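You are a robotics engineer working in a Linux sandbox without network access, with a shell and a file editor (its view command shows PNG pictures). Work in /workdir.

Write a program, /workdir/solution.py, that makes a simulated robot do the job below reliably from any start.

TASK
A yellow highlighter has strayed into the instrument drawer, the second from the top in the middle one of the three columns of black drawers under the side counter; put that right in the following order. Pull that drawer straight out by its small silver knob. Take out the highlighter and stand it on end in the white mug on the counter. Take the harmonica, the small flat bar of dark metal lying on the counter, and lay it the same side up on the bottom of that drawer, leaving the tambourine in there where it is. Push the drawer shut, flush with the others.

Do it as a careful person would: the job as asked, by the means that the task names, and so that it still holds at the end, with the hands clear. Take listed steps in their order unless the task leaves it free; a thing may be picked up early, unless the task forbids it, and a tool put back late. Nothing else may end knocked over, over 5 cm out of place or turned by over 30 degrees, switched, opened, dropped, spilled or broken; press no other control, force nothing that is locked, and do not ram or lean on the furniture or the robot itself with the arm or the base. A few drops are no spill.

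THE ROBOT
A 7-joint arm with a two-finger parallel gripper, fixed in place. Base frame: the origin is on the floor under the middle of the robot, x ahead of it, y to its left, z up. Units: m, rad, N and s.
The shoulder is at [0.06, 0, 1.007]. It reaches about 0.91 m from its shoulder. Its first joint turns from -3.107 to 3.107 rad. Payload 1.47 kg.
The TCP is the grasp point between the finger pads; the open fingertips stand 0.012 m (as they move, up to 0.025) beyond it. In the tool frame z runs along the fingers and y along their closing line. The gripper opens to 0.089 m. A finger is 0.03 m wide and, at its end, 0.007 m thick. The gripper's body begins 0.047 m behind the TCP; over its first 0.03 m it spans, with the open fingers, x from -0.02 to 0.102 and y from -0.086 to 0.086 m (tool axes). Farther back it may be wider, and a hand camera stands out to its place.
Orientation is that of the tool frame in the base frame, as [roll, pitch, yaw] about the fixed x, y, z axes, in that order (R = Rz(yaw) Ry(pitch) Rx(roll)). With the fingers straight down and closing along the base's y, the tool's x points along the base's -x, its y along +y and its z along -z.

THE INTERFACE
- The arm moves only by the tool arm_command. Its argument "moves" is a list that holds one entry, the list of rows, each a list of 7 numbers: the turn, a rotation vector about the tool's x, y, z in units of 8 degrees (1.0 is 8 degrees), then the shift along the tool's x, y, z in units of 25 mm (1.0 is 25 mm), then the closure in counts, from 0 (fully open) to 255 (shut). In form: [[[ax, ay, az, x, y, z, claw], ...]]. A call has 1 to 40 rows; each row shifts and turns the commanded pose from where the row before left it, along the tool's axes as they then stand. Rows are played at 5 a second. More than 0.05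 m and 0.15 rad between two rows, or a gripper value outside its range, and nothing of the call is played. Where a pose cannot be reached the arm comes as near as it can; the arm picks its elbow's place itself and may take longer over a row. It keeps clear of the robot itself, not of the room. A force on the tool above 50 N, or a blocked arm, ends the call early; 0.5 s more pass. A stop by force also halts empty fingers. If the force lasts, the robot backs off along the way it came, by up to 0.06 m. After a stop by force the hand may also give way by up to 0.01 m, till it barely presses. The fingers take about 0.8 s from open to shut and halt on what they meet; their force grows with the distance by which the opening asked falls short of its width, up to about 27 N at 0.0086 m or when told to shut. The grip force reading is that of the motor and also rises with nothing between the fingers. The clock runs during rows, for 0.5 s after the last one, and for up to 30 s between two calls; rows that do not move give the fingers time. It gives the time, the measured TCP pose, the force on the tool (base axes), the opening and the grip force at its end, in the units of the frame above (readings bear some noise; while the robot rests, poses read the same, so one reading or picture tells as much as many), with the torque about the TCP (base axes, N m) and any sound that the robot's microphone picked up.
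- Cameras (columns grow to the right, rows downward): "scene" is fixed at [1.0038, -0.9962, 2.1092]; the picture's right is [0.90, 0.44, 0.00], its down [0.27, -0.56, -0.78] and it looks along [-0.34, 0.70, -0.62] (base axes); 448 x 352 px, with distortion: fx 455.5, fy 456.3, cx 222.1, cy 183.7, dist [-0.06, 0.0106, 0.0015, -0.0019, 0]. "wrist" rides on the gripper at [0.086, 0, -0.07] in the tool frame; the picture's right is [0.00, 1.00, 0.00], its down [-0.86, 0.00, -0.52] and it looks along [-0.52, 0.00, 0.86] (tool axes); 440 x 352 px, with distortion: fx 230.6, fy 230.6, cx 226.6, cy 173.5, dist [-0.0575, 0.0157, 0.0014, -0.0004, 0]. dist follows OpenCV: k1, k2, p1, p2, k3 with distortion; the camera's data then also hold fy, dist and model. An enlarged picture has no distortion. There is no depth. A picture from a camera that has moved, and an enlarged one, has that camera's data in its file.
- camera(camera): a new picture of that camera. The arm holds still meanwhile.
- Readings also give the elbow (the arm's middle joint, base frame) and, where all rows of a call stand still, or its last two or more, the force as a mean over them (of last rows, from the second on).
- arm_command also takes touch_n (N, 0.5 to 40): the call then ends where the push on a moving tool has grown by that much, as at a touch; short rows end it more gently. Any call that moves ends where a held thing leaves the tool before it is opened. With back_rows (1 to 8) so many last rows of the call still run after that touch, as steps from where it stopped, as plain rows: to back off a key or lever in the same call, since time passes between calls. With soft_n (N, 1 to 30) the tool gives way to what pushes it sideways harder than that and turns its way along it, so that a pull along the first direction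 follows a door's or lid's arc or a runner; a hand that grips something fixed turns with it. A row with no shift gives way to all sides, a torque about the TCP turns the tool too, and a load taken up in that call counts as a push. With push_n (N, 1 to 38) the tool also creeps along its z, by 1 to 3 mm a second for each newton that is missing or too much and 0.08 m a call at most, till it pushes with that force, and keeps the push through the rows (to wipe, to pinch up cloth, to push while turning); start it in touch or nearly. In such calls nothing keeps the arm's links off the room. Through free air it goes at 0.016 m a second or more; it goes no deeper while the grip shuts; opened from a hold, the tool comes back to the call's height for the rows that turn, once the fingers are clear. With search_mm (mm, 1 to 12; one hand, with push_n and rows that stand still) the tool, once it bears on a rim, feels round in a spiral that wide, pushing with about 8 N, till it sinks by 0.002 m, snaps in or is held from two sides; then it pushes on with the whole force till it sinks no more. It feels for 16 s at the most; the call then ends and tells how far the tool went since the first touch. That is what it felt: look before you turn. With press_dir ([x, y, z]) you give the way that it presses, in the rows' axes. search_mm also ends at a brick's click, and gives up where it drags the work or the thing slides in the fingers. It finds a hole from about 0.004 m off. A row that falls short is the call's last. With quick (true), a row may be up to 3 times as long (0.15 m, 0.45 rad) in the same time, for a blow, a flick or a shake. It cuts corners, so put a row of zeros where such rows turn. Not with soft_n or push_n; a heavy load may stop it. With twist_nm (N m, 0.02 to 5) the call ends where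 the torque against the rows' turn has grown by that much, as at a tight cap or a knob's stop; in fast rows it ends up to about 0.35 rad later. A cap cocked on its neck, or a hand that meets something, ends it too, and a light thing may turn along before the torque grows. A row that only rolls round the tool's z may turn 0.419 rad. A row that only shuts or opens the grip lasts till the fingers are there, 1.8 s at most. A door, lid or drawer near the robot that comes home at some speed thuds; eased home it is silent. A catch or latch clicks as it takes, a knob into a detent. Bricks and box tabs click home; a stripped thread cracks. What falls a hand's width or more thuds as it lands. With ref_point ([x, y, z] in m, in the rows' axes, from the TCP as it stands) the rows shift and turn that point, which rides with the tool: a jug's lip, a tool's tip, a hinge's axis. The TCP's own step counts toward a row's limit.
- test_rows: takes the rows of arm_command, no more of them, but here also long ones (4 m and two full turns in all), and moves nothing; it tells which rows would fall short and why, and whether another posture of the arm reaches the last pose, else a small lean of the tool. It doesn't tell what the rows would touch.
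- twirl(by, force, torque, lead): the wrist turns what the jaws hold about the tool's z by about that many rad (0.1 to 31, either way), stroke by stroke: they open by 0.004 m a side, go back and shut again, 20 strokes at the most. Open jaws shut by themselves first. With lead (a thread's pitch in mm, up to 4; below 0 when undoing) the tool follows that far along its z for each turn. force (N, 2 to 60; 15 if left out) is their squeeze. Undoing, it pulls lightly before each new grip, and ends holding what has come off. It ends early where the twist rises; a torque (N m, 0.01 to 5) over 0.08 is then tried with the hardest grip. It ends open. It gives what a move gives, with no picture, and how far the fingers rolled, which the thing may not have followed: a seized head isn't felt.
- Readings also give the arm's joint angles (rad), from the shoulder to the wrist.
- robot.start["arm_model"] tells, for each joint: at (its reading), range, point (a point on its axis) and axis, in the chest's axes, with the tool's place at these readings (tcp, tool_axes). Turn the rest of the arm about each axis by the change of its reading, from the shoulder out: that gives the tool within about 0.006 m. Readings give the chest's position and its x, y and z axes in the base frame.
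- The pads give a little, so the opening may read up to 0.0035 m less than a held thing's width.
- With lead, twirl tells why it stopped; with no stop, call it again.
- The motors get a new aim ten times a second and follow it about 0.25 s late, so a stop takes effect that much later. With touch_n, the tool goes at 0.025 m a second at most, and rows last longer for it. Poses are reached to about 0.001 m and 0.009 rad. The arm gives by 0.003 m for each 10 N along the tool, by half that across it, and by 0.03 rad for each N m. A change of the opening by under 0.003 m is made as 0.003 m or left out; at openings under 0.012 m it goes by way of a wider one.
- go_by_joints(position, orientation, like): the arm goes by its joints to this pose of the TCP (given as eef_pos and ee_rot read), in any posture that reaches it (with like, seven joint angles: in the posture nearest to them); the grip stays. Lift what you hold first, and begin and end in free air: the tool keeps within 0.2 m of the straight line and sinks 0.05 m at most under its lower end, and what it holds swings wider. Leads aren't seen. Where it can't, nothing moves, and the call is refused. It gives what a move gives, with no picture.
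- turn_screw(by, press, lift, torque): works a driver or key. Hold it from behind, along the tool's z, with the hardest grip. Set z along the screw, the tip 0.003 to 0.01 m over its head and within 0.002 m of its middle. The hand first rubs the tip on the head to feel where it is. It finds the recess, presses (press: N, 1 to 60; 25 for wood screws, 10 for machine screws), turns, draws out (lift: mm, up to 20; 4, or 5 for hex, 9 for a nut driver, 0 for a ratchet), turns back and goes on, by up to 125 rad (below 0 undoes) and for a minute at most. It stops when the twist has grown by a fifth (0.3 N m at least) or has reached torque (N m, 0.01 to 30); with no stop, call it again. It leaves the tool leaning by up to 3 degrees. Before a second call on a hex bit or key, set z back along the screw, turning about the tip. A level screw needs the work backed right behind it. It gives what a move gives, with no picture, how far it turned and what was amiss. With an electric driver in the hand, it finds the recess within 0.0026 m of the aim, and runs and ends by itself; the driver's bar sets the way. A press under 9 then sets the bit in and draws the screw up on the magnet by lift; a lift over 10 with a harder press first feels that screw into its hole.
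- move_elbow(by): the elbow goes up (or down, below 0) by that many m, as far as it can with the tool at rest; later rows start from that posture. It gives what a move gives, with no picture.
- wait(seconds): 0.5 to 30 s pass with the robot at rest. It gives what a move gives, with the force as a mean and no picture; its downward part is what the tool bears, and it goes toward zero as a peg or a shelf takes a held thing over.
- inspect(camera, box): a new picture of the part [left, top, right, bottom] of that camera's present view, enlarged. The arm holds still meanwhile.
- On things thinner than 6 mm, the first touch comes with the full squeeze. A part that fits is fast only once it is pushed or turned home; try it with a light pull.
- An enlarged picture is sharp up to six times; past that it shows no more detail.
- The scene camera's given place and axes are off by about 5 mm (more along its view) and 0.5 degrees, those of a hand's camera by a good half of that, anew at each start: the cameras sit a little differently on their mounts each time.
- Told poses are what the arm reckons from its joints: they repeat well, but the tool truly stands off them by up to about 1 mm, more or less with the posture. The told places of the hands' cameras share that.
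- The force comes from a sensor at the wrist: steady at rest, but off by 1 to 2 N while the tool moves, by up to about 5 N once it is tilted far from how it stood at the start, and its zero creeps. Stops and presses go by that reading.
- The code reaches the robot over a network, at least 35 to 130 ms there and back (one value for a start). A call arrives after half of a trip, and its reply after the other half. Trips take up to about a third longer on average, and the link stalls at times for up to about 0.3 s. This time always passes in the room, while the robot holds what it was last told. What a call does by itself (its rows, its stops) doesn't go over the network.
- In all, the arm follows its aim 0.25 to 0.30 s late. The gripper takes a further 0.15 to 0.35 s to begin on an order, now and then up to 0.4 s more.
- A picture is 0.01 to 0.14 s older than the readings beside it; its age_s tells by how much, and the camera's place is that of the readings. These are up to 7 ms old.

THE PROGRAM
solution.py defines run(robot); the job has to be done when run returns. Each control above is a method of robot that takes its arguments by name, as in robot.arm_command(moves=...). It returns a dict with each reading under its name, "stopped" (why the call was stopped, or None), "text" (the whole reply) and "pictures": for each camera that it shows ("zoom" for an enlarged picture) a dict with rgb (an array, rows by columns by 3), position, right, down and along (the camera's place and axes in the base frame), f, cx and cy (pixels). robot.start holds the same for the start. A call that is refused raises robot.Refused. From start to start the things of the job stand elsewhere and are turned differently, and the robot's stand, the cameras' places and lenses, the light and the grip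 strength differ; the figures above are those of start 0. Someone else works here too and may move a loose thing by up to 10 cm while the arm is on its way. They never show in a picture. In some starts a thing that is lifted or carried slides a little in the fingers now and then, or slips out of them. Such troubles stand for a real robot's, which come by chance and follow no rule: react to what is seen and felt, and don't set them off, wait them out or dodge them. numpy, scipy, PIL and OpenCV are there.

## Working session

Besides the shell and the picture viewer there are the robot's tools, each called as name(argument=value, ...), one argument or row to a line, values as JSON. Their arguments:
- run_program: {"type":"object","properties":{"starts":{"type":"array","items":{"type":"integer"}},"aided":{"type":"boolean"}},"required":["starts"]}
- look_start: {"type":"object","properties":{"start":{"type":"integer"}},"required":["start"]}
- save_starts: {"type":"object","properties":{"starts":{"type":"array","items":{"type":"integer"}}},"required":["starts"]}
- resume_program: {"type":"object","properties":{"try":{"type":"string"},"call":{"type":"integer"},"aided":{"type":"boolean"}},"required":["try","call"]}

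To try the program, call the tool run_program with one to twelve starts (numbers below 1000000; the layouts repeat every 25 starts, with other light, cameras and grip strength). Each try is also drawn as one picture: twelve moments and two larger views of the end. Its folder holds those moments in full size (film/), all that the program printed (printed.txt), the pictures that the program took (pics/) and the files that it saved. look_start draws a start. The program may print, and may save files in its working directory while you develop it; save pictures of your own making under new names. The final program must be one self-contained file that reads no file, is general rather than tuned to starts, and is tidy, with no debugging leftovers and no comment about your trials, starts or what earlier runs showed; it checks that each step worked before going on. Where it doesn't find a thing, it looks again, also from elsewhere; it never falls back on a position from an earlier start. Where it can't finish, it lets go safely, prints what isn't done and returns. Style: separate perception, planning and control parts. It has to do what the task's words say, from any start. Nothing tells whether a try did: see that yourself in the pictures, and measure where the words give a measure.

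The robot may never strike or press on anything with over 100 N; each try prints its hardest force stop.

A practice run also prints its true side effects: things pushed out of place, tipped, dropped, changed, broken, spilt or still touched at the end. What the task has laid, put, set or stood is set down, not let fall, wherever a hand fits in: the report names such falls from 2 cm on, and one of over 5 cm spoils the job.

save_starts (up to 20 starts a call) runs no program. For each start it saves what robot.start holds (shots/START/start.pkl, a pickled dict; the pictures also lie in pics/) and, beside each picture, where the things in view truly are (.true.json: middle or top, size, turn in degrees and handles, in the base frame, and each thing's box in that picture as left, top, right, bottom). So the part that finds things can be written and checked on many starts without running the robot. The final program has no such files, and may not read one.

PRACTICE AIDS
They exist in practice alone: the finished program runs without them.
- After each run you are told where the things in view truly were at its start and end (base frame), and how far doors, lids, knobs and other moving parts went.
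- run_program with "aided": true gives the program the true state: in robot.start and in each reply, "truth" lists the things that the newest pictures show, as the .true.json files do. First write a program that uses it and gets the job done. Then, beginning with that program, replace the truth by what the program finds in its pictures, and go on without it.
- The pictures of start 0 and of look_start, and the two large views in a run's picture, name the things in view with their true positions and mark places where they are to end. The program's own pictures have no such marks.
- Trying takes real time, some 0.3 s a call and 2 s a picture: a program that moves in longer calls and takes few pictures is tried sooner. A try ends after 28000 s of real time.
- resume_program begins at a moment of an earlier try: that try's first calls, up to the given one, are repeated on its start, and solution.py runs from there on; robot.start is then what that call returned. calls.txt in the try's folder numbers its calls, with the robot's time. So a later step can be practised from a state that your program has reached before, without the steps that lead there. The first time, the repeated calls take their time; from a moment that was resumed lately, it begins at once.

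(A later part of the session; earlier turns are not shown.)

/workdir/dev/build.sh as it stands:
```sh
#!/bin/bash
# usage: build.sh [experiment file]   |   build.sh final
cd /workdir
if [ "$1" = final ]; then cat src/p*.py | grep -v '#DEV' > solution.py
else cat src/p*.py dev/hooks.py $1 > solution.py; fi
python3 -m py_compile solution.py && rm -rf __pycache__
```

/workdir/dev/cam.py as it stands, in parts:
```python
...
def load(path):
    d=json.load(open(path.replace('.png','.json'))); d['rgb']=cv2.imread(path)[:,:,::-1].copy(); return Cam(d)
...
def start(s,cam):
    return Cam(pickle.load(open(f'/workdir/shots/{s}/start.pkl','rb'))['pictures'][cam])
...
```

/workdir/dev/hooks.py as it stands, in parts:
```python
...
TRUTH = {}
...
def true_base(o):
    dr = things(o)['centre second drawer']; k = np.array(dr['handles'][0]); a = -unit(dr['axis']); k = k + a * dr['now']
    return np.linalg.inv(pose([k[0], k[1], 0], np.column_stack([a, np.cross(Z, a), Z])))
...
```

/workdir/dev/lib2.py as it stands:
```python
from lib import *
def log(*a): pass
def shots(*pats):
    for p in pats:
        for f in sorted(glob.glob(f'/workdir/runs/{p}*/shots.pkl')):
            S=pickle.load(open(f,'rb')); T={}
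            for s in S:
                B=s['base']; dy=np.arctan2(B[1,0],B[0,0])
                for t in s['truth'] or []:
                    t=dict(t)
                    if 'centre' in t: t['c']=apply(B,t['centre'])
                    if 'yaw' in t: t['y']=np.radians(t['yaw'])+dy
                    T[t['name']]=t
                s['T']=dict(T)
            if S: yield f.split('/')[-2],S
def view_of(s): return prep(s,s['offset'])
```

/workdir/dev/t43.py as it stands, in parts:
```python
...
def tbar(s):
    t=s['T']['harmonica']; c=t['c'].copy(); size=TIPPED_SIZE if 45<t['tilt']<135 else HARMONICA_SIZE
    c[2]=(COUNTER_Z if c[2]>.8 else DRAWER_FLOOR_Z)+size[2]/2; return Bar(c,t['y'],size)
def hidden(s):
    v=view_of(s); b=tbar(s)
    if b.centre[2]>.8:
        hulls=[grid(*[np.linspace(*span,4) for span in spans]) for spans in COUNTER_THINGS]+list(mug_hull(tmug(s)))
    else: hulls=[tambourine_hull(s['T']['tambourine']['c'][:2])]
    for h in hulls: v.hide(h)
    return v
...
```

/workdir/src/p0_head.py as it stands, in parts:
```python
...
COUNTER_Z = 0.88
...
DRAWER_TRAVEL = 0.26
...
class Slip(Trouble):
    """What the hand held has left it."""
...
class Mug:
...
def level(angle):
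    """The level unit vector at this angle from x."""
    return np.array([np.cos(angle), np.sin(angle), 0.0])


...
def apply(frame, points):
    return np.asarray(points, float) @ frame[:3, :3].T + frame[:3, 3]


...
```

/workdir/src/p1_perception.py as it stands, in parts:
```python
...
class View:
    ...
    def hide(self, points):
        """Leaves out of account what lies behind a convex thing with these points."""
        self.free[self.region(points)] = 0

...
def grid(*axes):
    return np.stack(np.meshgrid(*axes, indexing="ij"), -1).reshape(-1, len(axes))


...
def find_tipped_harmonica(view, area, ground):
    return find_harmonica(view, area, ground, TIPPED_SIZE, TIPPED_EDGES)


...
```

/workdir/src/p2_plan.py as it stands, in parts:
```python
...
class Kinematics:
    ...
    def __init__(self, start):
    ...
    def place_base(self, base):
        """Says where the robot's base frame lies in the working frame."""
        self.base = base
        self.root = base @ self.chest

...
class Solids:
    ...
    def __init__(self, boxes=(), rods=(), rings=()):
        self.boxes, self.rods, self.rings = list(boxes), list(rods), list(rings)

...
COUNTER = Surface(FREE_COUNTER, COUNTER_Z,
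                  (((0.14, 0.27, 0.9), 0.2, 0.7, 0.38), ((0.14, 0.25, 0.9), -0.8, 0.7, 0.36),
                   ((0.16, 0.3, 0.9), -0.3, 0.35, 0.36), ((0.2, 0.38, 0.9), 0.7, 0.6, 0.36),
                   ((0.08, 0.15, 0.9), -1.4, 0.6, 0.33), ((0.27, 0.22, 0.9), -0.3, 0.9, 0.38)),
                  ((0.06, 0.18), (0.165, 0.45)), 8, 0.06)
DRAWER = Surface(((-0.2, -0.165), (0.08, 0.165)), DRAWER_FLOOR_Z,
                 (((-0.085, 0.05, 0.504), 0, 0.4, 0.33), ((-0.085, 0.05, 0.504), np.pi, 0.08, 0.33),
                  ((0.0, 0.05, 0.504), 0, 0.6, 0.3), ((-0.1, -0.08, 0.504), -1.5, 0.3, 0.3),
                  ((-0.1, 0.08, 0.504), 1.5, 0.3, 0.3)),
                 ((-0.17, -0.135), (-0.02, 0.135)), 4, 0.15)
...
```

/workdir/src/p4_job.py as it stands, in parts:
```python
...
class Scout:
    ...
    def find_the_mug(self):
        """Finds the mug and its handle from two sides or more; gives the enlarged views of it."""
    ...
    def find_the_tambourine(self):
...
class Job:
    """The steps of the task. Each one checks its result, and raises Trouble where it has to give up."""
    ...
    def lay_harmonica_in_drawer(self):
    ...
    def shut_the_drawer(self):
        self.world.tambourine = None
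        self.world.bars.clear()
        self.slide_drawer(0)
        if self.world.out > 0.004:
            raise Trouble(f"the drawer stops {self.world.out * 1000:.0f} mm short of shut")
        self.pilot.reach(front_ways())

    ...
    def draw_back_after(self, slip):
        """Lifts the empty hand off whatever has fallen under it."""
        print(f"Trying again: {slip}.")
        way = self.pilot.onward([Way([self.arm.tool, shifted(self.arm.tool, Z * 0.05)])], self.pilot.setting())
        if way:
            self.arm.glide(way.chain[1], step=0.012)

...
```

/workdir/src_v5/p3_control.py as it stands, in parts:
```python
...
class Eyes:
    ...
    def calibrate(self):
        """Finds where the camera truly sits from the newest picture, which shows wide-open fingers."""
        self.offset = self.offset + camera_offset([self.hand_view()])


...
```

run_program(
  starts=[72,77,78,79,80,81],
  aided=true,
)

```text
start 72: the program ran to its end; ended at 298 s after 123 calls; force stops 0; side effects: none; picture: runs/030_start72/film.png
truly, at the start (base frame, m): centre second drawer middle [0.71, 0.327, 0.547], slid to 0.0 (shut 0.0, open 0.26); mug middle [0.362, 0.539, 0.927], turned 132.0 degrees; harmonica middle [0.55, 0.577, 0.89], turned -157.0 degrees; lid middle [0.691, 0.245, 1.137], turned -45.0 degrees; water jug middle [0.69, 0.246, 1.01], turned -45.0 degrees
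truly, at the end (base frame, m): centre second drawer middle [0.71, 0.327, 0.547], slid to 0.0 (shut 0.0, open 0.26); highlighter middle [0.377, 0.524, 0.955], turned 60.0 degrees; mug middle [0.362, 0.539, 0.927], turned 132.0 degrees; harmonica middle [0.657, 0.422, 0.514], turned -44.0 degrees; water jug middle [0.69, 0.246, 1.01], turned -45.0 degrees; microphone channel fader middle [0.774, 0.089, 0.939], slid to -0.0 (shut 0.0, open 0.056); guitar channel fader middle [0.797, 0.068, 0.939], slid to -0.0 (shut 0.0, open 0.056); lid middle [0.691, 0.245, 1.137], turned -45.0 degrees; keys channel fader middle [0.819, 0.047, 0.939], slid to -0.0 (shut 0.0, open 0.056); centre first drawer middle [0.71, 0.328, 0.725], slid to 0.0 (shut 0.0, open 0.26); microphone pan knob middle [0.837, 0.158, 0.951], turned to 135.0 degrees (shut 0.0, open 270.0); computer channel fader middle [0.842, 0.026, 0.939], slid to -0.0 (shut 0.0, open 0.056); microphone cable middle [0.825, 0.197, 1.023]; guitar pan knob middle [0.859, 0.137, 0.951], turned to 135.0 degrees (shut 0.0, open 270.0); microphone send knob middle [0.857, 0.18, 0.957], turned to 135.0 degrees (shut 0.0, open 270.0); aux channel fader middle [0.865, 0.005, 0.939], slid to -0.0 (shut 0.0, open 0.056)
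truly, parts that move: centre second drawer slides from 0 (shut) to 260 (open) mm: 0 at the start, 0 to 260 on the way, 0 at the end; microphone channel fader slides from 0 (shut) to 56 (open) mm: -0 at the start, -0 to -0 on the way, -0 at the end; guitar channel fader slides from 0 (shut) to 56 (open) mm: -0 at the start, -0 to -0 on the way, -0 at the end; keys channel fader slides from 0 (shut) to 56 (open) mm: -0 at the start, -0 to -0 on the way, -0 at the end; microphone pan knob turns from 0 (shut) to 270 (open) degrees: 135 at the start, 135 to 135 on the way, 135 at the end; computer channel fader slides from 0 (shut) to 56 (open) mm: -0 at the start, -0 to -0 on the way, -0 at the end; guitar pan knob turns from 0 (shut) to 270 (open) degrees: 135 at the start, 135 to 135 on the way, 135 at the end; microphone send knob turns from 0 (shut) to 270 (open) degrees: 135 at the start, 135 to 135 on the way, 135 at the end
STAGE -1 2 drawer
Trying again: the harmonica slipped from the fingers.
TILT 0 took 64

start 77: the program ran to its end; ended at 394 s after 169 calls; force stops 0; side effects: none; picture: runs/030_start77/film.png
truly, at the start (base frame, m): centre second drawer middle [0.674, 0.363, 0.547], slid to 0.0 (shut 0.0, open 0.26); mug middle [0.381, 0.599, 0.927], turned -168.0 degrees; harmonica middle [0.563, 0.492, 0.89], turned 17.0 degrees; lid middle [0.656, 0.28, 1.137], turned -45.0 degrees
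truly, at the end (base frame, m): centre second drawer middle [0.674, 0.363, 0.547], slid to -0.0 (shut 0.0, open 0.26); highlighter middle [0.401, 0.606, 0.955], turned 70.0 degrees; mug middle [0.381, 0.599, 0.927], turned -168.0 degrees; harmonica middle [0.606, 0.415, 0.514], turned 135.0 degrees; water jug middle [0.655, 0.282, 1.01], turned -45.0 degrees; microphone channel fader middle [0.738, 0.124, 0.939], slid to -0.0 (shut 0.0, open 0.056); guitar channel fader middle [0.761, 0.103, 0.939], slid to -0.0 (shut 0.0, open 0.056); lid middle [0.656, 0.28, 1.137], turned -45.0 degrees; keys channel fader middle [0.784, 0.083, 0.939], slid to -0.0 (shut 0.0, open 0.056); centre first drawer middle [0.675, 0.363, 0.725], slid to 0.0 (shut 0.0, open 0.26); microphone pan knob middle [0.801, 0.193, 0.951], turned to 135.0 degrees (shut 0.0, open 270.0); computer channel fader middle [0.807, 0.062, 0.939], slid to -0.0 (shut 0.0, open 0.056); microphone cable middle [0.79, 0.232, 1.023]; guitar pan knob middle [0.824, 0.172, 0.951], turned to 135.0 degrees (shut 0.0, open 270.0); microphone send knob middle [0.822, 0.216, 0.957], turned to 135.0 degrees (shut 0.0, open 270.0); aux channel fader middle [0.83, 0.041, 0.939], slid to -0.0 (shut 0.0, open 0.056)
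truly, parts that move: centre second drawer slides from 0 (shut) to 260 (open) mm: 0 at the start, 0 to 260 on the way, -0 at the end; microphone channel fader slides from 0 (shut) to 56 (open) mm: -0 at the start, -0 to -0 on the way, -0 at the end; guitar channel fader slides from 0 (shut) to 56 (open) mm: -0 at the start, -0 to -0 on the way, -0 at the end; keys channel fader slides from 0 (shut) to 56 (open) mm: -0 at the start, -0 to -0 on the way, -0 at the end; centre first drawer slides from 0 (shut) to 260 (open) mm: 0 at the start, 0 to 0 on the way, 0 at the end; microphone pan knob turns from 0 (shut) to 270 (open) degrees: 135 at the start, 135 to 135 on the way, 135 at the end; computer channel fader slides from 0 (shut) to 56 (open) mm: -0 at the start, -0 to -0 on the way, -0 at the end; guitar pan knob turns from 0 (shut) to 270 (open) degrees: 135 at the start, 135 to 135 on the way, 135 at the end
STAGE 1 1 counter
TILT 0 took 129

start 78: the program ran to its end; ended at 252 s after 110 calls; force stops 0; side effects: none; picture: runs/030_start78/film.png
truly, at the start (base frame, m): centre second drawer middle [0.71, 0.327, 0.547], slid to 0.0 (shut 0.0, open 0.26); mug middle [0.609, 0.556, 0.927], turned 44.0 degrees; harmonica middle [0.481, 0.565, 0.89], turned 5.0 degrees; lid middle [0.691, 0.245, 1.137], turned -45.0 degrees
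truly, at the end (base frame, m): centre second drawer middle [0.71, 0.327, 0.547], slid to 0.0 (shut 0.0, open 0.26); highlighter middle [0.595, 0.546, 0.955], turned 64.0 degrees; mug middle [0.609, 0.556, 0.927], turned 44.0 degrees; harmonica middle [0.652, 0.373, 0.514], turned -135.0 degrees; water jug middle [0.69, 0.246, 1.01], turned -45.0 degrees; microphone channel fader middle [0.774, 0.089, 0.939], slid to -0.0 (shut 0.0, open 0.056); guitar channel fader middle [0.797, 0.068, 0.939], slid to -0.0 (shut 0.0, open 0.056); keys channel fader middle [0.819, 0.047, 0.939], slid to -0.0 (shut 0.0, open 0.056); lid middle [0.691, 0.245, 1.137], turned -45.0 degrees; computer channel fader middle [0.842, 0.026, 0.939], slid to -0.0 (shut 0.0, open 0.056); microphone pan knob middle [0.837, 0.158, 0.951], turned to 135.0 degrees (shut 0.0, open 270.0); centre first drawer middle [0.71, 0.328, 0.725], slid to 0.0 (shut 0.0, open 0.26); microphone cable middle [0.825, 0.197, 1.023]
truly, parts that move: centre second drawer slides from 0 (shut) to 260 (open) mm: 0 at the start, 0 to 260 on the way, 0 at the end; microphone channel fader slides from 0 (shut) to 56 (open) mm: -0 at the start, -0 to -0 on the way, -0 at the end; guitar channel fader slides from 0 (shut) to 56 (open) mm: -0 at the start, -0 to -0 on the way, -0 at the end; keys channel fader slides from 0 (shut) to 56 (open) mm: -0 at the start, -0 to -0 on the way, -0 at the end; centre first drawer slides from 0 (shut) to 260 (open) mm: 0 at the start, 0 to 0 on the way, 0 at the end; microphone pan knob turns from 0 (shut) to 270 (open) degrees: 135 at the start, 135 to 135 on the way, 135 at the end; computer channel fader slides from 0 (shut) to 56 (open) mm: -0 at the start, -0 to -0 on the way,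 -0 at the end; guitar pan knob turns from 0 (shut) to 270 (open) degrees: 135 at the start, 135 to 135 on the way, 135 at the end
STAGE 1 2 counter
Trying again: the harmonica slipped from the fingers.
TILT 0 took 56

start 79: the program ran to its end; ended at 423 s after 173 calls; force stops 0; side effects: none; picture: runs/030_start79/film.png
truly, at the start (base frame, m): centre second drawer middle [0.674, 0.292, 0.547], slid to 0.0 (shut 0.0, open 0.26); mug middle [0.398, 0.521, 0.927], turned -96.0 degrees; harmonica middle [0.53, 0.395, 0.89], turned -103.0 degrees; lid middle [0.656, 0.21, 1.137], turned -45.0 degrees
truly, at the end (base frame, m): centre second drawer middle [0.674, 0.292, 0.547], slid to -0.0 (shut 0.0, open 0.26); highlighter middle [0.402, 0.541, 0.955], turned 46.0 degrees; mug middle [0.398, 0.521, 0.927], turned -96.0 degrees; harmonica middle [0.604, 0.346, 0.514], turned -45.0 degrees; water jug middle [0.655, 0.211, 1.01], turned -45.0 degrees; microphone channel fader middle [0.738, 0.054, 0.939], slid to -0.0 (shut 0.0, open 0.056); guitar channel fader middle [0.761, 0.033, 0.939], slid to -0.0 (shut 0.0, open 0.056); lid middle [0.656, 0.21, 1.137], turned -45.0 degrees; keys channel fader middle [0.784, 0.012, 0.939], slid to -0.0 (shut 0.0, open 0.056); centre first drawer middle [0.675, 0.292, 0.725], slid to 0.0 (shut 0.0, open 0.26); computer channel fader middle [0.807, -0.009, 0.939], slid to -0.0 (shut 0.0, open 0.056); microphone cable middle [0.79, 0.162, 1.023]; guitar pan knob middle [0.824, 0.102, 0.951], turned to 135.0 degrees (shut 0.0, open 270.0); microphone send knob middle [0.822, 0.145, 0.957], turned to 135.0 degrees (shut 0.0, open 270.0); aux channel fader middle [0.83, -0.03, 0.939], slid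 to -0.0 (shut 0.0, open 0.056); pick jar middle [0.801, 0.243, 0.905], turned -45.0 degrees
truly, parts that move: centre second drawer slides from 0 (shut) to 260 (open) mm: 0 at the start, 0 to 260 on the way, -0 at the end; microphone channel fader slides from 0 (shut) to 56 (open) mm: -0 at the start, -0 to -0 on the way, -0 at the end; guitar channel fader slides from 0 (shut) to 56 (open) mm: -0 at the start, -0 to -0 on the way, -0 at the end; keys channel fader slides from 0 (shut) to 56 (open) mm: -0 at the start, -0 to -0 on the way, -0 at the end; computer channel fader slides from 0 (shut) to 56 (open) mm: -0 at the start, -0 to -0 on the way, -0 at the end; microphone pan knob turns from 0 (shut) to 270 (open) degrees: 135 at the start, 135 to 135 on the way, 135 at the end; aux channel fader slides from 0 (shut) to 56 (open) mm: -0 at the start, -0 to -0 on the way, -0 at the end; guitar pan knob turns from 0 (shut) to 270 (open) degrees: 135 at the start, 135 to 135 on the way, 135 at the end
STAGE -1 1 counter
TILT 0 took 144

start 80: the program ran to its end; ended at 668 s after 270 calls; force stops 0; side effects: none; picture: runs/030_start80/film.png
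truly, at the start (base frame, m): centre second drawer middle [0.71, 0.327, 0.547], slid to 0.0 (shut 0.0, open 0.26); mug middle [0.595, 0.469, 0.927], turned 158.0 degrees; harmonica middle [0.421, 0.439, 0.89], turned 176.0 degrees; lid middle [0.691, 0.245, 1.137], turned -45.0 degrees; water jug middle [0.69, 0.246, 1.01], turned -45.0 degrees
truly, at the end (base frame, m): centre second drawer middle [0.71, 0.327, 0.547], slid to -0.0 (shut 0.0, open 0.26); highlighter middle [0.616, 0.464, 0.955], turned 61.0 degrees; mug middle [0.595, 0.469, 0.927], turned 158.0 degrees; harmonica middle [0.661, 0.402, 0.514], turned -135.0 degrees; water jug middle [0.69, 0.246, 1.01], turned -45.0 degrees; microphone channel fader middle [0.774, 0.089, 0.939], slid to -0.0 (shut 0.0, open 0.056); guitar channel fader middle [0.797, 0.068, 0.939], slid to -0.0 (shut 0.0, open 0.056); keys channel fader middle [0.819, 0.047, 0.939], slid to -0.0 (shut 0.0, open 0.056); lid middle [0.691, 0.245, 1.137], turned -45.0 degrees; computer channel fader middle [0.842, 0.026, 0.939], slid to -0.0 (shut 0.0, open 0.056); microphone pan knob middle [0.837, 0.158, 0.951], turned to 135.0 degrees (shut 0.0, open 270.0); centre first drawer middle [0.71, 0.328, 0.725], slid to 0.0 (shut 0.0, open 0.26); microphone cable middle [0.825, 0.197, 1.023]; guitar pan knob middle [0.859, 0.137, 0.951], turned to 135.0 degrees (shut 0.0, open 270.0); aux channel fader middle [0.865, 0.005, 0.939], slid to -0.0 (shut 0.0, open 0.056)
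truly, parts that move: centre second drawer slides from 0 (shut) to 260 (open) mm: 0 at the start, 0 to 260 on the way, -0 at the end; keys channel fader slides from 0 (shut) to 56 (open) mm: -0 at the start, -0 to -0 on the way, -0 at the end; guitar channel fader slides from 0 (shut) to 56 (open) mm: -0 at the start, -0 to -0 on the way, -0 at the end; computer channel fader slides from 0 (shut) to 56 (open) mm: -0 at the start, -0 to -0 on the way, -0 at the end; microphone channel fader slides from 0 (shut) to 56 (open) mm: -0 at the start, -0 to -0 on the way, -0 at the end; aux channel fader slides from 0 (shut) to 56 (open) mm: -0 at the start, -0 to -0 on the way, -0 at the end; effects channel fader slides from 0 (shut) to 56 (open) mm: -0 at the start, -0 to -0 on the way, -0 at the end; main fader slides from 0 (shut) to 56 (open) mm: -0 at the start, -0 to -0 on the way, -0 at the end
STAGE 1 2 counter
TILT 0 took 249

start 81: the program ran to its end; ended at 391 s after 165 calls; force stops 0; side effects: none; picture: runs/030_start81/film.png
truly, at the start (base frame, m): centre second drawer middle [0.71, 0.327, 0.547], slid to 0.0 (shut 0.0, open 0.26); mug middle [0.584, 0.468, 0.927], turned 178.0 degrees; harmonica middle [0.522, 0.642, 0.89], turned 15.0 degrees
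truly, at the end (base frame, m): centre second drawer middle [0.71, 0.327, 0.547], slid to -0.0 (shut 0.0, open 0.26); highlighter middle [0.602, 0.466, 0.955], turned 61.0 degrees; mug middle [0.584, 0.468, 0.927], turned 178.0 degrees; harmonica middle [0.639, 0.398, 0.514], turned 135.0 degrees; water jug middle [0.69, 0.246, 1.01], turned -45.0 degrees; microphone channel fader middle [0.774, 0.089, 0.939], slid to -0.0 (shut 0.0, open 0.056); guitar channel fader middle [0.797, 0.068, 0.939], slid to -0.0 (shut 0.0, open 0.056); keys channel fader middle [0.819, 0.047, 0.939], slid to -0.0 (shut 0.0, open 0.056); lid middle [0.691, 0.245, 1.137], turned -45.0 degrees; computer channel fader middle [0.842, 0.026, 0.939], slid to -0.0 (shut 0.0, open 0.056); microphone pan knob middle [0.837, 0.158, 0.951], turned to 135.0 degrees (shut 0.0, open 270.0); centre first drawer middle [0.71, 0.328, 0.725], slid to 0.0 (shut 0.0, open 0.26); microphone cable middle [0.825, 0.197, 1.023]
truly, parts that move: centre second drawer slides from 0 (shut) to 260 (open) mm: 0 at the start, 0 to 260 on the way, -0 at the end; microphone channel fader slides from 0 (shut) to 56 (open) mm: -0 at the start, -0 to -0 on the way, -0 at the end; guitar channel fader slides from 0 (shut) to 56 (open) mm: -0 at the start, -0 to -0 on the way, -0 at the end; keys channel fader slides from 0 (shut) to 56 (open) mm: -0 at the start, -0 to -0 on the way, -0 at the end; microphone pan knob turns from 0 (shut) to 270 (open) degrees: 135 at the start, 135 to 135 on the way, 135 at the end; computer channel fader slides from 0 (shut) to 56 (open) mm: -0 at the start, -0 to -0 on the way, -0 at the end; guitar pan knob turns from 0 (shut) to 270 (open) degrees: 135 at the start, 135 to 135 on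 the way, 135 at the end; microphone send knob turns from 0 (shut) to 270 (open) degrees: 135 at the start, 135 to 135 on the way, 135 at the end
STAGE -1 1 counter
TILT 0 took 144
```

```bash
cd /workdir; for s in 72 78; do grep -h "left the tool" runs/030_start$s/log.txt | cut -c1-110; grep -h FALLEN runs/030_start$s/log.txt | cut -c1-90; done; dev/build.sh final; python3 dev/lint.py; wc -l solution.py; awk 'length>120' solution.py | wc -l; sed -n '/    def spot(self/,/    def bar_is_there/p' solution.py; sed -n '/^def find_tipped_harmonica/,/^# ---- The highlighter and/p' solution.py; cat dev/t41.py
```

```text
   t=186.7 p [0.0672 0.225  0.9674] z [ 0.84  0.   -0.54] F [-1.3 -1.1  1.6] w 0.0 14.1 q [ 0.02  0.31  0.92  
FALLEN (0.102, 0.028, 0.021) Bar(centre=array([0.081 , 0.2005, 0.8905]), yaw=np.float64(2.
   t=155.3 p [0.1138 0.3638 0.9786] z [ 0.43 -0.36 -0.83] F [-0.1 -0.4  0.2] w 0.0 21.2 q [ 0.62  0.57  0.69  
FALLEN (0.102, 0.028, 0.021) Bar(centre=array([0.1205, 0.367 , 0.8905]), yaw=np.float64(2.
unused local step spots_in
unused local outward mug_hull
unused local side mug_hull
unused local first circle_outline
unused local by padded
unused local radius rod
unused local as_lying standing_grasp_ways
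unused local presses drag_ways
unused local correction take
lines 2188 longest 119 over 110: 35
277         trials = climbers[:, None] + moves * steps * fineness
278         scores = score(trials.reshape(-1, len(steps)), 0.5 * fineness * steps[0]).reshape(len(trials), -1)
279         climbers = trials[np.arange(len(trials)), scores.argmax(1)]
2187 solution.py
0
    def spot(self, kind, view, surface, area):
        """The bar that fits a view best within an area, and how plainly; other things are left out."""
        if surface is COUNTER:
            hulls = [grid(*[np.linspace(*span, 4) for span in spans]) for spans in COUNTER_THINGS]
            hulls += mug_hull(self.world.mug)
        else:
            hulls = [tambourine_hull(self.world.tambourine)]
        for hull in hulls:
            view.hide(hull)
        return kind.find(view, area, surface.ground)

    def find_bar_on(self, surface, kind):
        """The bar as it lies on a surface, or None if it shows from no side."""
        self.world.bars.pop(kind, None)
        for view in self.views_of(surface):
            bar, _ = self.spot(kind, view, surface, surface.area)
            if bar:
                zoom = self.eyes.zoom(bar.centre, 0.085)
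                bar, plainness = self.spot(kind, zoom, surface, around(bar.centre, 0.03))
                if plainness > kind.plain + 0.04:
                    self.world.bars[kind] = bar
                    return bar
        return None

    def surfaces(self):
        """The surface under the hand, then the other one."""
        return (COUNTER, DRAWER) if surface_under(self.arm.tool) is COUNTER else (DRAWER, COUNTER)

    def find_bar(self, kind):
        if not any(self.find_bar_on(surface, kind) for surface in self.surfaces()):
            raise Trouble(f"the {kind.name} is nowhere to be seen")

    def harmonica_sightings(self, surface):
        """(kind, bar, enlarged view) from each side that plainly shows the harmonica as flat or as tipped."""

        def fits(view, area):
            return sorted(((*self.spot(kind, view, surface, area), kind) for kind in (HARMONICA, TIPPED_HARMONICA)),
                          key=lambda fit: -fit[1])

        for view in self.views_of(surface):
            (rough, _, _), _ = fits(view, surface.area)
            zoom = self.eyes.zoom(rough.centre, 0.085)
            (bar, plainness, kind), (_, rival, _) = fits(zoom, around(rough.centre, 0.03))
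            if plainness > max(kind.plain, rival) + 0.04:
                yield kind, bar, zoom

    def find_fallen_harmonica(self):
        """Finds the harmonica however it lies; gives its kind and the normal of its lettered cover."""
        for surface in self.surfaces():
            kind = None
            for kind, bar, zoom in itertools.islice(self.harmonica_sightings(surface), 3):
                cover = cover_in_view(zoom, bar)
                if lettered := shows_lettering(zoom, bar, cover):
                    break
            if kind:
                self.world.bars = {kind: bar}
                return kind, cover if lettered else -cover
        raise Trouble("the harmonica is nowhere to be seen")

    def bar_is_there(self, kind):
def find_tipped_harmonica(view, area, ground):
    return find_harmonica(view, area, ground, TIPPED_SIZE, TIPPED_EDGES)


def cover_in_view(view, bar):
    """The normal, in the bar's frame, of the harmonica's cover that faces the camera."""
    return Y * np.sign(bar.frame[:3, 1] @ (view.position - bar.centre)) if bar.size == TIPPED_SIZE else Z


def shows_lettering(view, bar, cover):
    """Whether a cover has fine strokes in its middle and none at its ends, as only the upper one has."""
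    along, across = np.arange(-0.042, 0.0421, 0.0004), np.arange(-0.008, 0.0081, 0.0004)
    patch = cover * HARMONICA_SIZE[2] / 2 + along[:, None, None] * X + across[:, None] * np.cross(cover, X)
    tones = np.log(view.sample(view.grey, view.pixels(apply(bar.frame, patch))) + 10)
    strokes = np.abs(ndimage.gaussian_filter(tones, (1, 3)) - ndimage.gaussian_filter(tones, (5, 3)))
    middle, ends = (np.median(strokes[part], axis=0) for part in (np.abs(along) < 0.019, np.abs(along) > 0.026))
    return ndimage.minimum_filter1d(middle / (ends + 0.002), 11, mode="constant").max() > 1.3


# ---- The highlighter and the tambourine ----------------------------------------------
import glob,cv2,numpy as np,sys,re,json
cells=[]
for d in sorted(glob.glob(f'/workdir/runs/{sys.argv[1]}*')):
    z=sorted(glob.glob(d+'/pics/*zoom*.png'))
    # first zoom at the harmonica = the last zoom before the drawer is opened; the last zoom = harmonica in the drawer
    num=lambda f:int(re.findall(r'(\d+)_',f.split('/')[-1])[0])
    first=[a for a,b in zip(z,z[1:]) if num(b)-num(a)>12][0]
    ims=[cv2.resize(cv2.imread(f),(380,300)) for f in (first,z[-1])]
    ims[1]=np.clip(ims[1]*1.3,0,255).astype(np.uint8)
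    c=np.vstack(ims); cv2.putText(c,d.split('_')[-1],(5,20),0,.7,(0,255,0),2); cells.append(c)
n=5 if len(cells)<=10 else 6
while len(cells)%n: cells.append(cells[0]*0)
cv2.imwrite('/workdir/pics/t41.png',np.vstack([np.hstack(cells[i:i+n]) for i in range(0,len(cells),n)]))
```

```bash
cd /workdir/dev; grep -n -i "left the tool" ../runs/023_start20001/calls.txt | cut -c1-200; wc -l ../runs/023_start20001/calls.txt; sed -n '60,68p' ../runs/023_start20001/calls.txt | cut -c1-160
cat > t50.py <<'E'
from t43 import *
from multiprocessing import Pool
D=pickle.load(open('harm.pkl','rb')); D=[s for s in D if s['tag'] in ('stage_shot','find_bar_on') and s['name'][:3] in ('027','017')]
D=[s for s in D if s['drawer']][::2]+[s for s in D if not s['drawer']][::3]
def one(i):
    s=D[i]; v=hidden(s); b=tbar(s); v.hide(apply(b.frame,grid(*[(-.5,.5)]*3)*np.add(b.size,.03)))
    r,p=find_tipped_harmonica(v,(DRAWER if s['drawer'] else COUNTER).area,b.centre[2]-b.size[2]/2)
    return s['name'],int(s['drawer']),round(float(p),2),r.centre[:2].round(2).tolist(),round(np.degrees(r.yaw))
if __name__=='__main__':
    R=Pool(2).map(one,range(len(D)))
    for d in (0,1):
        r=sorted([x for x in R if x[1]==d],key=lambda x:-x[2]); print(d,len(r),[x[2] for x in r]); print(r[:3])
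E
OMP_NUM_THREADS=1 OPENBLAS_NUM_THREADS=1 timeout 560 python3 t50.py
```

```text
100 ../runs/023_start20001/calls.txt
60 153.8 s arm_command
61 155.8 s arm_command
62 157.7 s arm_command
63 159.4 s wait
64 161.1 s arm_command
65 166.7 s arm_command
66 166.9 s camera
67 170.5 s inspect
68 173.4 s arm_command
0 27 [0.12, 0.09, 0.09, 0.09, 0.08, 0.08, 0.08, 0.07, 0.07, 0.07, 0.07, 0.07, 0.07, 0.07, 0.07, 0.07, 0.07, 0.07, 0.06, 0.06, 0.06, 0.05, 0.05, 0.04, 0.04, 0.04, 0.04]
[('027_start63#70', 0, 0.12, [-0.02, 0.45], 92), ('027_start61#96', 0, 0.09, [0.33, 0.52], 20), ('027_start63#27', 0, 0.09, [0.33, 0.52], 30)]
1 24 [0.09, 0.09, 0.09, 0.09, 0.09, 0.09, 0.09, 0.08, 0.08, 0.07, 0.07, 0.06, 0.06, 0.06, 0.06, 0.06, 0.06, 0.06, 0.05, 0.05, 0.05, 0.04, 0.04, 0.03]
[('027_start60#40', 1, 0.09, [-0.09, -0.03], 119), ('027_start60#89', 1, 0.09, [-0.09, -0.03], 130), ('027_start61#34', 1, 0.09, [-0.08, -0.02], 141)]
```

```bash
cd /workdir; cat > dev/x14.py <<'E'
def real_run(robot):
    import copy
    job = Job.__new__(Job)
    first = pickle.load(open('/workdir/shots/20001/start.pkl', 'rb'))
    now = robot.start
    robot.start = first
    Job.__init__(job, robot)
    arm, scout, world = job.arm, job.scout, job.world
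    T = {x['name']: x for c in ['scene', 'wrist'] for x in __import__('json').load(open(f'/workdir/shots/20001/pics/000_{c}.true.json'))['things']}
    TRUTH['B'] = true_base({'truth': list(T.values())})
    arm.kinematics.place_base(TRUTH['B']); scout.eyes.calibrate()
    arm.reading = now; arm.claw = 255
    world.out = DRAWER_TRAVEL; world.mug_filled = True
    t = T['mug']; B = arm.base; y = np.radians(t['yaw']) + np.arctan2(B[1, 0], B[0, 0]); c = apply(B, t['centre']) - 0.019 * level(y); c[2] = COUNTER_Z
    world.mug = Mug(c, y); world.tambourine = np.array([0.0, -0.06])
    job.draw_back_after(Slip('replayed slip'))
    scout.find_the_tambourine(); scout.find_the_mug()
    job.lay_harmonica_in_drawer(); print('TILT', TRUTH['harmonica']['tilt']); job.shut_the_drawer()
E
dev/build.sh dev/x14.py
```

```text
(no output)
```

save_starts(
  starts=[20001],
)

```text
shots/20001: start.pkl, pics/000_scene.true.json, pics/000_wrist.true.json
```

resume_program(
  try="023_start20001",
  call=63,
  aided=true,
)

```text
start 20001: the program crashed; ended at 159 s after 0 calls; force stops 0; side effects: harmonica tipped; harmonica was let fall 3 cm into its place; picture: runs/032_start20001/film.png
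truly, at the start (base frame, m): centre second drawer middle [0.745, 0.292, 0.547], slid to 0.0 (shut 0.0, open 0.26); mug middle [0.551, 0.539, 0.927], turned 157.0 degrees; harmonica middle [0.559, 0.313, 0.89], turned 53.0 degrees; lid middle [0.727, 0.209, 1.137], turned -45.0 degrees; water jug middle [0.726, 0.211, 1.01], turned -45.0 degrees
truly, at the end (base frame, m): centre second drawer middle [0.561, 0.108, 0.547], slid to 0.26 (shut 0.0, open 0.26); highlighter middle [0.57, 0.535, 0.955], turned 65.0 degrees; mug middle [0.551, 0.539, 0.927], turned 157.0 degrees; harmonica middle [0.537, 0.301, 0.894], turned 28.0 degrees; water jug middle [0.726, 0.211, 1.01], turned -45.0 degrees; lid middle [0.727, 0.209, 1.137], turned -45.0 degrees; centre first drawer middle [0.746, 0.292, 0.725], slid to 0.0 (shut 0.0, open 0.26); lid middle [0.872, 0.243, 0.927], turned -45.0 degrees; pick jar middle [0.872, 0.243, 0.905], turned -45.0 degrees; microphone cable middle [0.861, 0.161, 1.023]; red desk lamp middle [0.917, 0.334, 1.063], turned -45.0 degrees; microphone channel fader middle [0.809, 0.053, 0.939], slid to -0.0 (shut 0.0, open 0.056); microphone pan knob middle [0.872, 0.122, 0.951], turned to 135.0 degrees (shut 0.0, open 270.0); microphone send knob middle [0.893, 0.145, 0.957], turned to 135.0 degrees (shut 0.0, open 270.0); guitar channel fader middle [0.832, 0.032, 0.939], slid to -0.0 (shut 0.0, open 0.056); corner first drawer middle [0.467, 0.571, 0.725], slid to 0.0 (shut 0.0, open 0.26)
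truly, parts that move: centre second drawer slides from 0 (shut) to 260 (open) mm: 0 at the start, 0 to 260 on the way, 260 at the end; microphone channel fader slides from 0 (shut) to 56 (open) mm: -0 at the start, -0 to -0 on the way, -0 at the end; guitar channel fader slides from 0 (shut) to 56 (open) mm: -0 at the start, -0 to -0 on the way, -0 at the end; centre first drawer slides from 0 (shut) to 260 (open) mm: 0 at the start, 0 to 0 on the way, 0 at the end; corner first drawer slides from 0 (shut) to 260 (open) mm: 0 at the start, 0 to 0 on the way, 0 at the end; keys channel fader slides from 0 (shut) to 56 (open) mm: -0 at the start, -0 to -0 on the way, -0 at the end; computer channel fader slides from 0 (shut) to 56 (open) mm: -0 at the start, -0 to -0 on the way, -0 at the end; microphone pan knob turns from 0 (shut) to 270 (open) degrees: 135 at the start, 135 to 135 on the way, 135 at the end
Traceback (most recent call last):
  File "solution.py", line 2263, in run
    if things(robot.start): TRUTH['B'] = true_base(robot.start); see(robot.start)
                                         ~~~~~~~~~^^^^^^^^^^^^^
  File "solution.py", line 2236, in true_base
    dr = things(o)['centre second drawer']; k = np.array(dr['handles'][0]); a = -unit(dr['axis']); k = k + a * dr['now']
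                                                         ~~^^^^^^^^^^^
KeyError: 'handles'
```

```bash
cd /workdir; sed -i "s/    if things(robot.start): TRUTH\['B'\]/    if 'handles' in things(robot.start).get('centre second drawer', {}): TRUTH['B']/" dev/hooks.py; dev/build.sh dev/x14.py
```

```text
(no output)
```

resume_program(
  try="023_start20001",
  call=63,
  aided=true,
)

```text
start 20001: the program ran to its end; ended at 375 s after 87 calls; force stops 0; side effects: none; picture: runs/033_start20001/film.png
truly, at the start (base frame, m): centre second drawer middle [0.745, 0.292, 0.547], slid to 0.0 (shut 0.0, open 0.26); mug middle [0.551, 0.539, 0.927], turned 157.0 degrees; harmonica middle [0.559, 0.313, 0.89], turned 53.0 degrees; lid middle [0.727, 0.209, 1.137], turned -45.0 degrees; water jug middle [0.726, 0.211, 1.01], turned -45.0 degrees
truly, at the end (base frame, m): centre second drawer middle [0.745, 0.292, 0.547], slid to 0.0 (shut 0.0, open 0.26); highlighter middle [0.57, 0.535, 0.955], turned 65.0 degrees; mug middle [0.551, 0.539, 0.927], turned 157.0 degrees; harmonica middle [0.673, 0.368, 0.514], turned 135.0 degrees; water jug middle [0.726, 0.211, 1.01], turned -45.0 degrees; microphone channel fader middle [0.809, 0.053, 0.939], slid to -0.0 (shut 0.0, open 0.056); guitar channel fader middle [0.832, 0.032, 0.939], slid to -0.0 (shut 0.0, open 0.056); keys channel fader middle [0.855, 0.012, 0.939], slid to -0.0 (shut 0.0, open 0.056); lid middle [0.727, 0.209, 1.137], turned -45.0 degrees; computer channel fader middle [0.878, -0.009, 0.939], slid to -0.0 (shut 0.0, open 0.056); centre first drawer middle [0.746, 0.292, 0.725], slid to 0.0 (shut 0.0, open 0.26); microphone pan knob middle [0.872, 0.122, 0.951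], turned to 135.0 degrees (shut 0.0, open 270.0); microphone cable middle [0.861, 0.161, 1.023]
truly, parts that move: centre second drawer slides from 0 (shut) to 260 (open) mm: 0 at the start, 0 to 260 on the way, 0 at the end; centre first drawer slides from 0 (shut) to 260 (open) mm: 0 at the start, 0 to 0 on the way, 0 at the end; microphone channel fader slides from 0 (shut) to 56 (open) mm: -0 at the start, -0 to -0 on the way, -0 at the end; microphone pan knob turns from 0 (shut) to 270 (open) degrees: 135 at the start, 135 to 135 on the way, 135 at the end; microphone send knob turns from 0 (shut) to 270 (open) degrees: 135 at the start, 135 to 135 on the way, 135 at the end; guitar channel fader slides from 0 (shut) to 56 (open) mm: -0 at the start, -0 to -0 on the way, -0 at the end; corner first drawer slides from 0 (shut) to 260 (open) mm: 0 at the start, 0 to 0 on the way, 0 at the end; microphone bass knob turns from 0 (shut) to 270 (open) degrees: 135 at the start, 135 to 135 on the way, 135 at the end
Trying again: replayed slip.
TILT 0
```

View /workdir/runs/033_start20001/film.png

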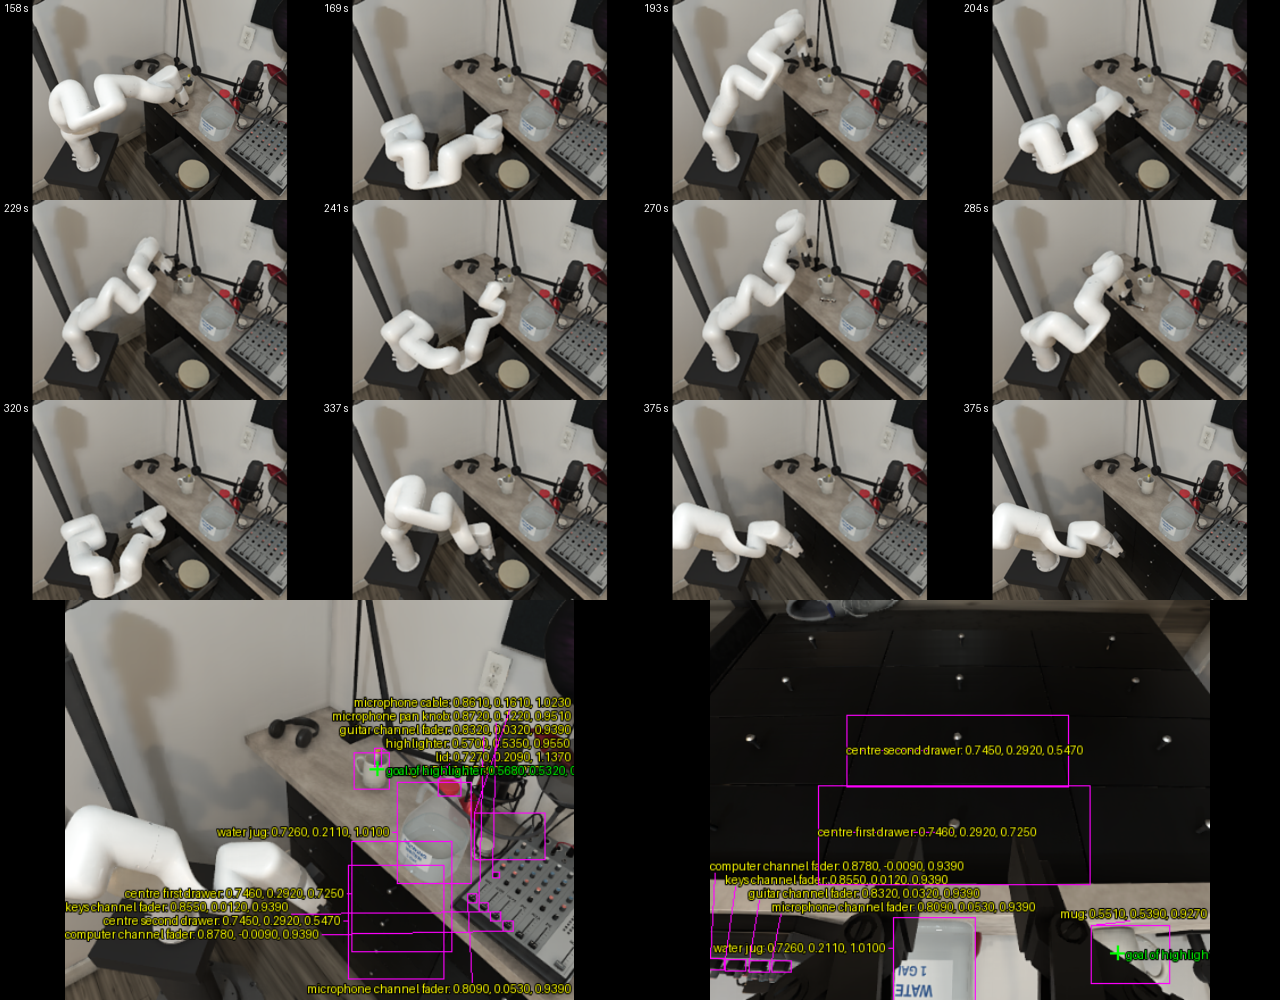

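```bash
cd /workdir; grep -E "^sighting|^lettering|^FALLEN|^bar there|^lowered|^grasp" runs/033_start20001/log.txt | sed -E 's/np.float64//; s/centre=array//' | cut -c1-150
```

```text
sighting Bar(([0.009, 0.155, 0.894]), yaw=(2.870630287217673), size=(0.102, 0.021, 0.028)) 0.24 0.12
lettering 1.8
FALLEN (0.102, 0.021, 0.028) Bar(([0.009, 0.155, 0.894]), yaw=(2.870630287217673), size=(0.102, 0.021, 0.028)) [-0. -1. -0.] True
grasp 0 0.02 [-0.0105  0.      0.0339] -0.72
bar there (array([ 0.64, -2.56,  0.  ]), -3) 0.18
lowered [ 0.0297  0.8216 -3.6262]
lowered [ 0.3087 -0.0991  3.7863]
sighting Bar(([0.1294, 0.2166, 0.8905]), yaw=(2.3424500223328892), size=(0.102, 0.028, 0.021)) 0.27 0.02
lettering 1.8
FALLEN (0.102, 0.028, 0.021) Bar(([0.1294, 0.2166, 0.8905]), yaw=(2.3424500223328892), size=(0.102, 0.028, 0.021)) [0. 0. 1.] True
grasp 0 0.02 [-0.0276  0.      0.0331] -0.39
bar there (array([-1.52,  2.  ,  0.  ]), 0) 0.22
lowered [ 0.752  -0.2522  5.9494]
```

```bash
cd /workdir; dev/build.sh final; python3 dev/lint.py | head -30; cp solution.py dev/final_v2.py; rm -rf src_v6; cp -r src src_v6; wc -l solution.py; grep -n -i -E "#DEV|truth|open\(|imwrite|pickle|start [0-9]" solution.py | head
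```

```text
unused local step spots_in
unused local outward mug_hull
unused local side mug_hull
unused local first circle_outline
unused local by padded
unused local radius rod
unused local as_lying standing_grasp_ways
unused local presses drag_ways
unused local correction take
lines 2188 longest 119 over 110: 35
277         trials = climbers[:, None] + moves * steps * fineness
278         scores = score(trials.reshape(-1, len(steps)), 0.5 * fineness * steps[0]).reshape(len(trials), -1)
279         climbers = trials[np.arange(len(trials)), scores.argmax(1)]
2187 solution.py
```

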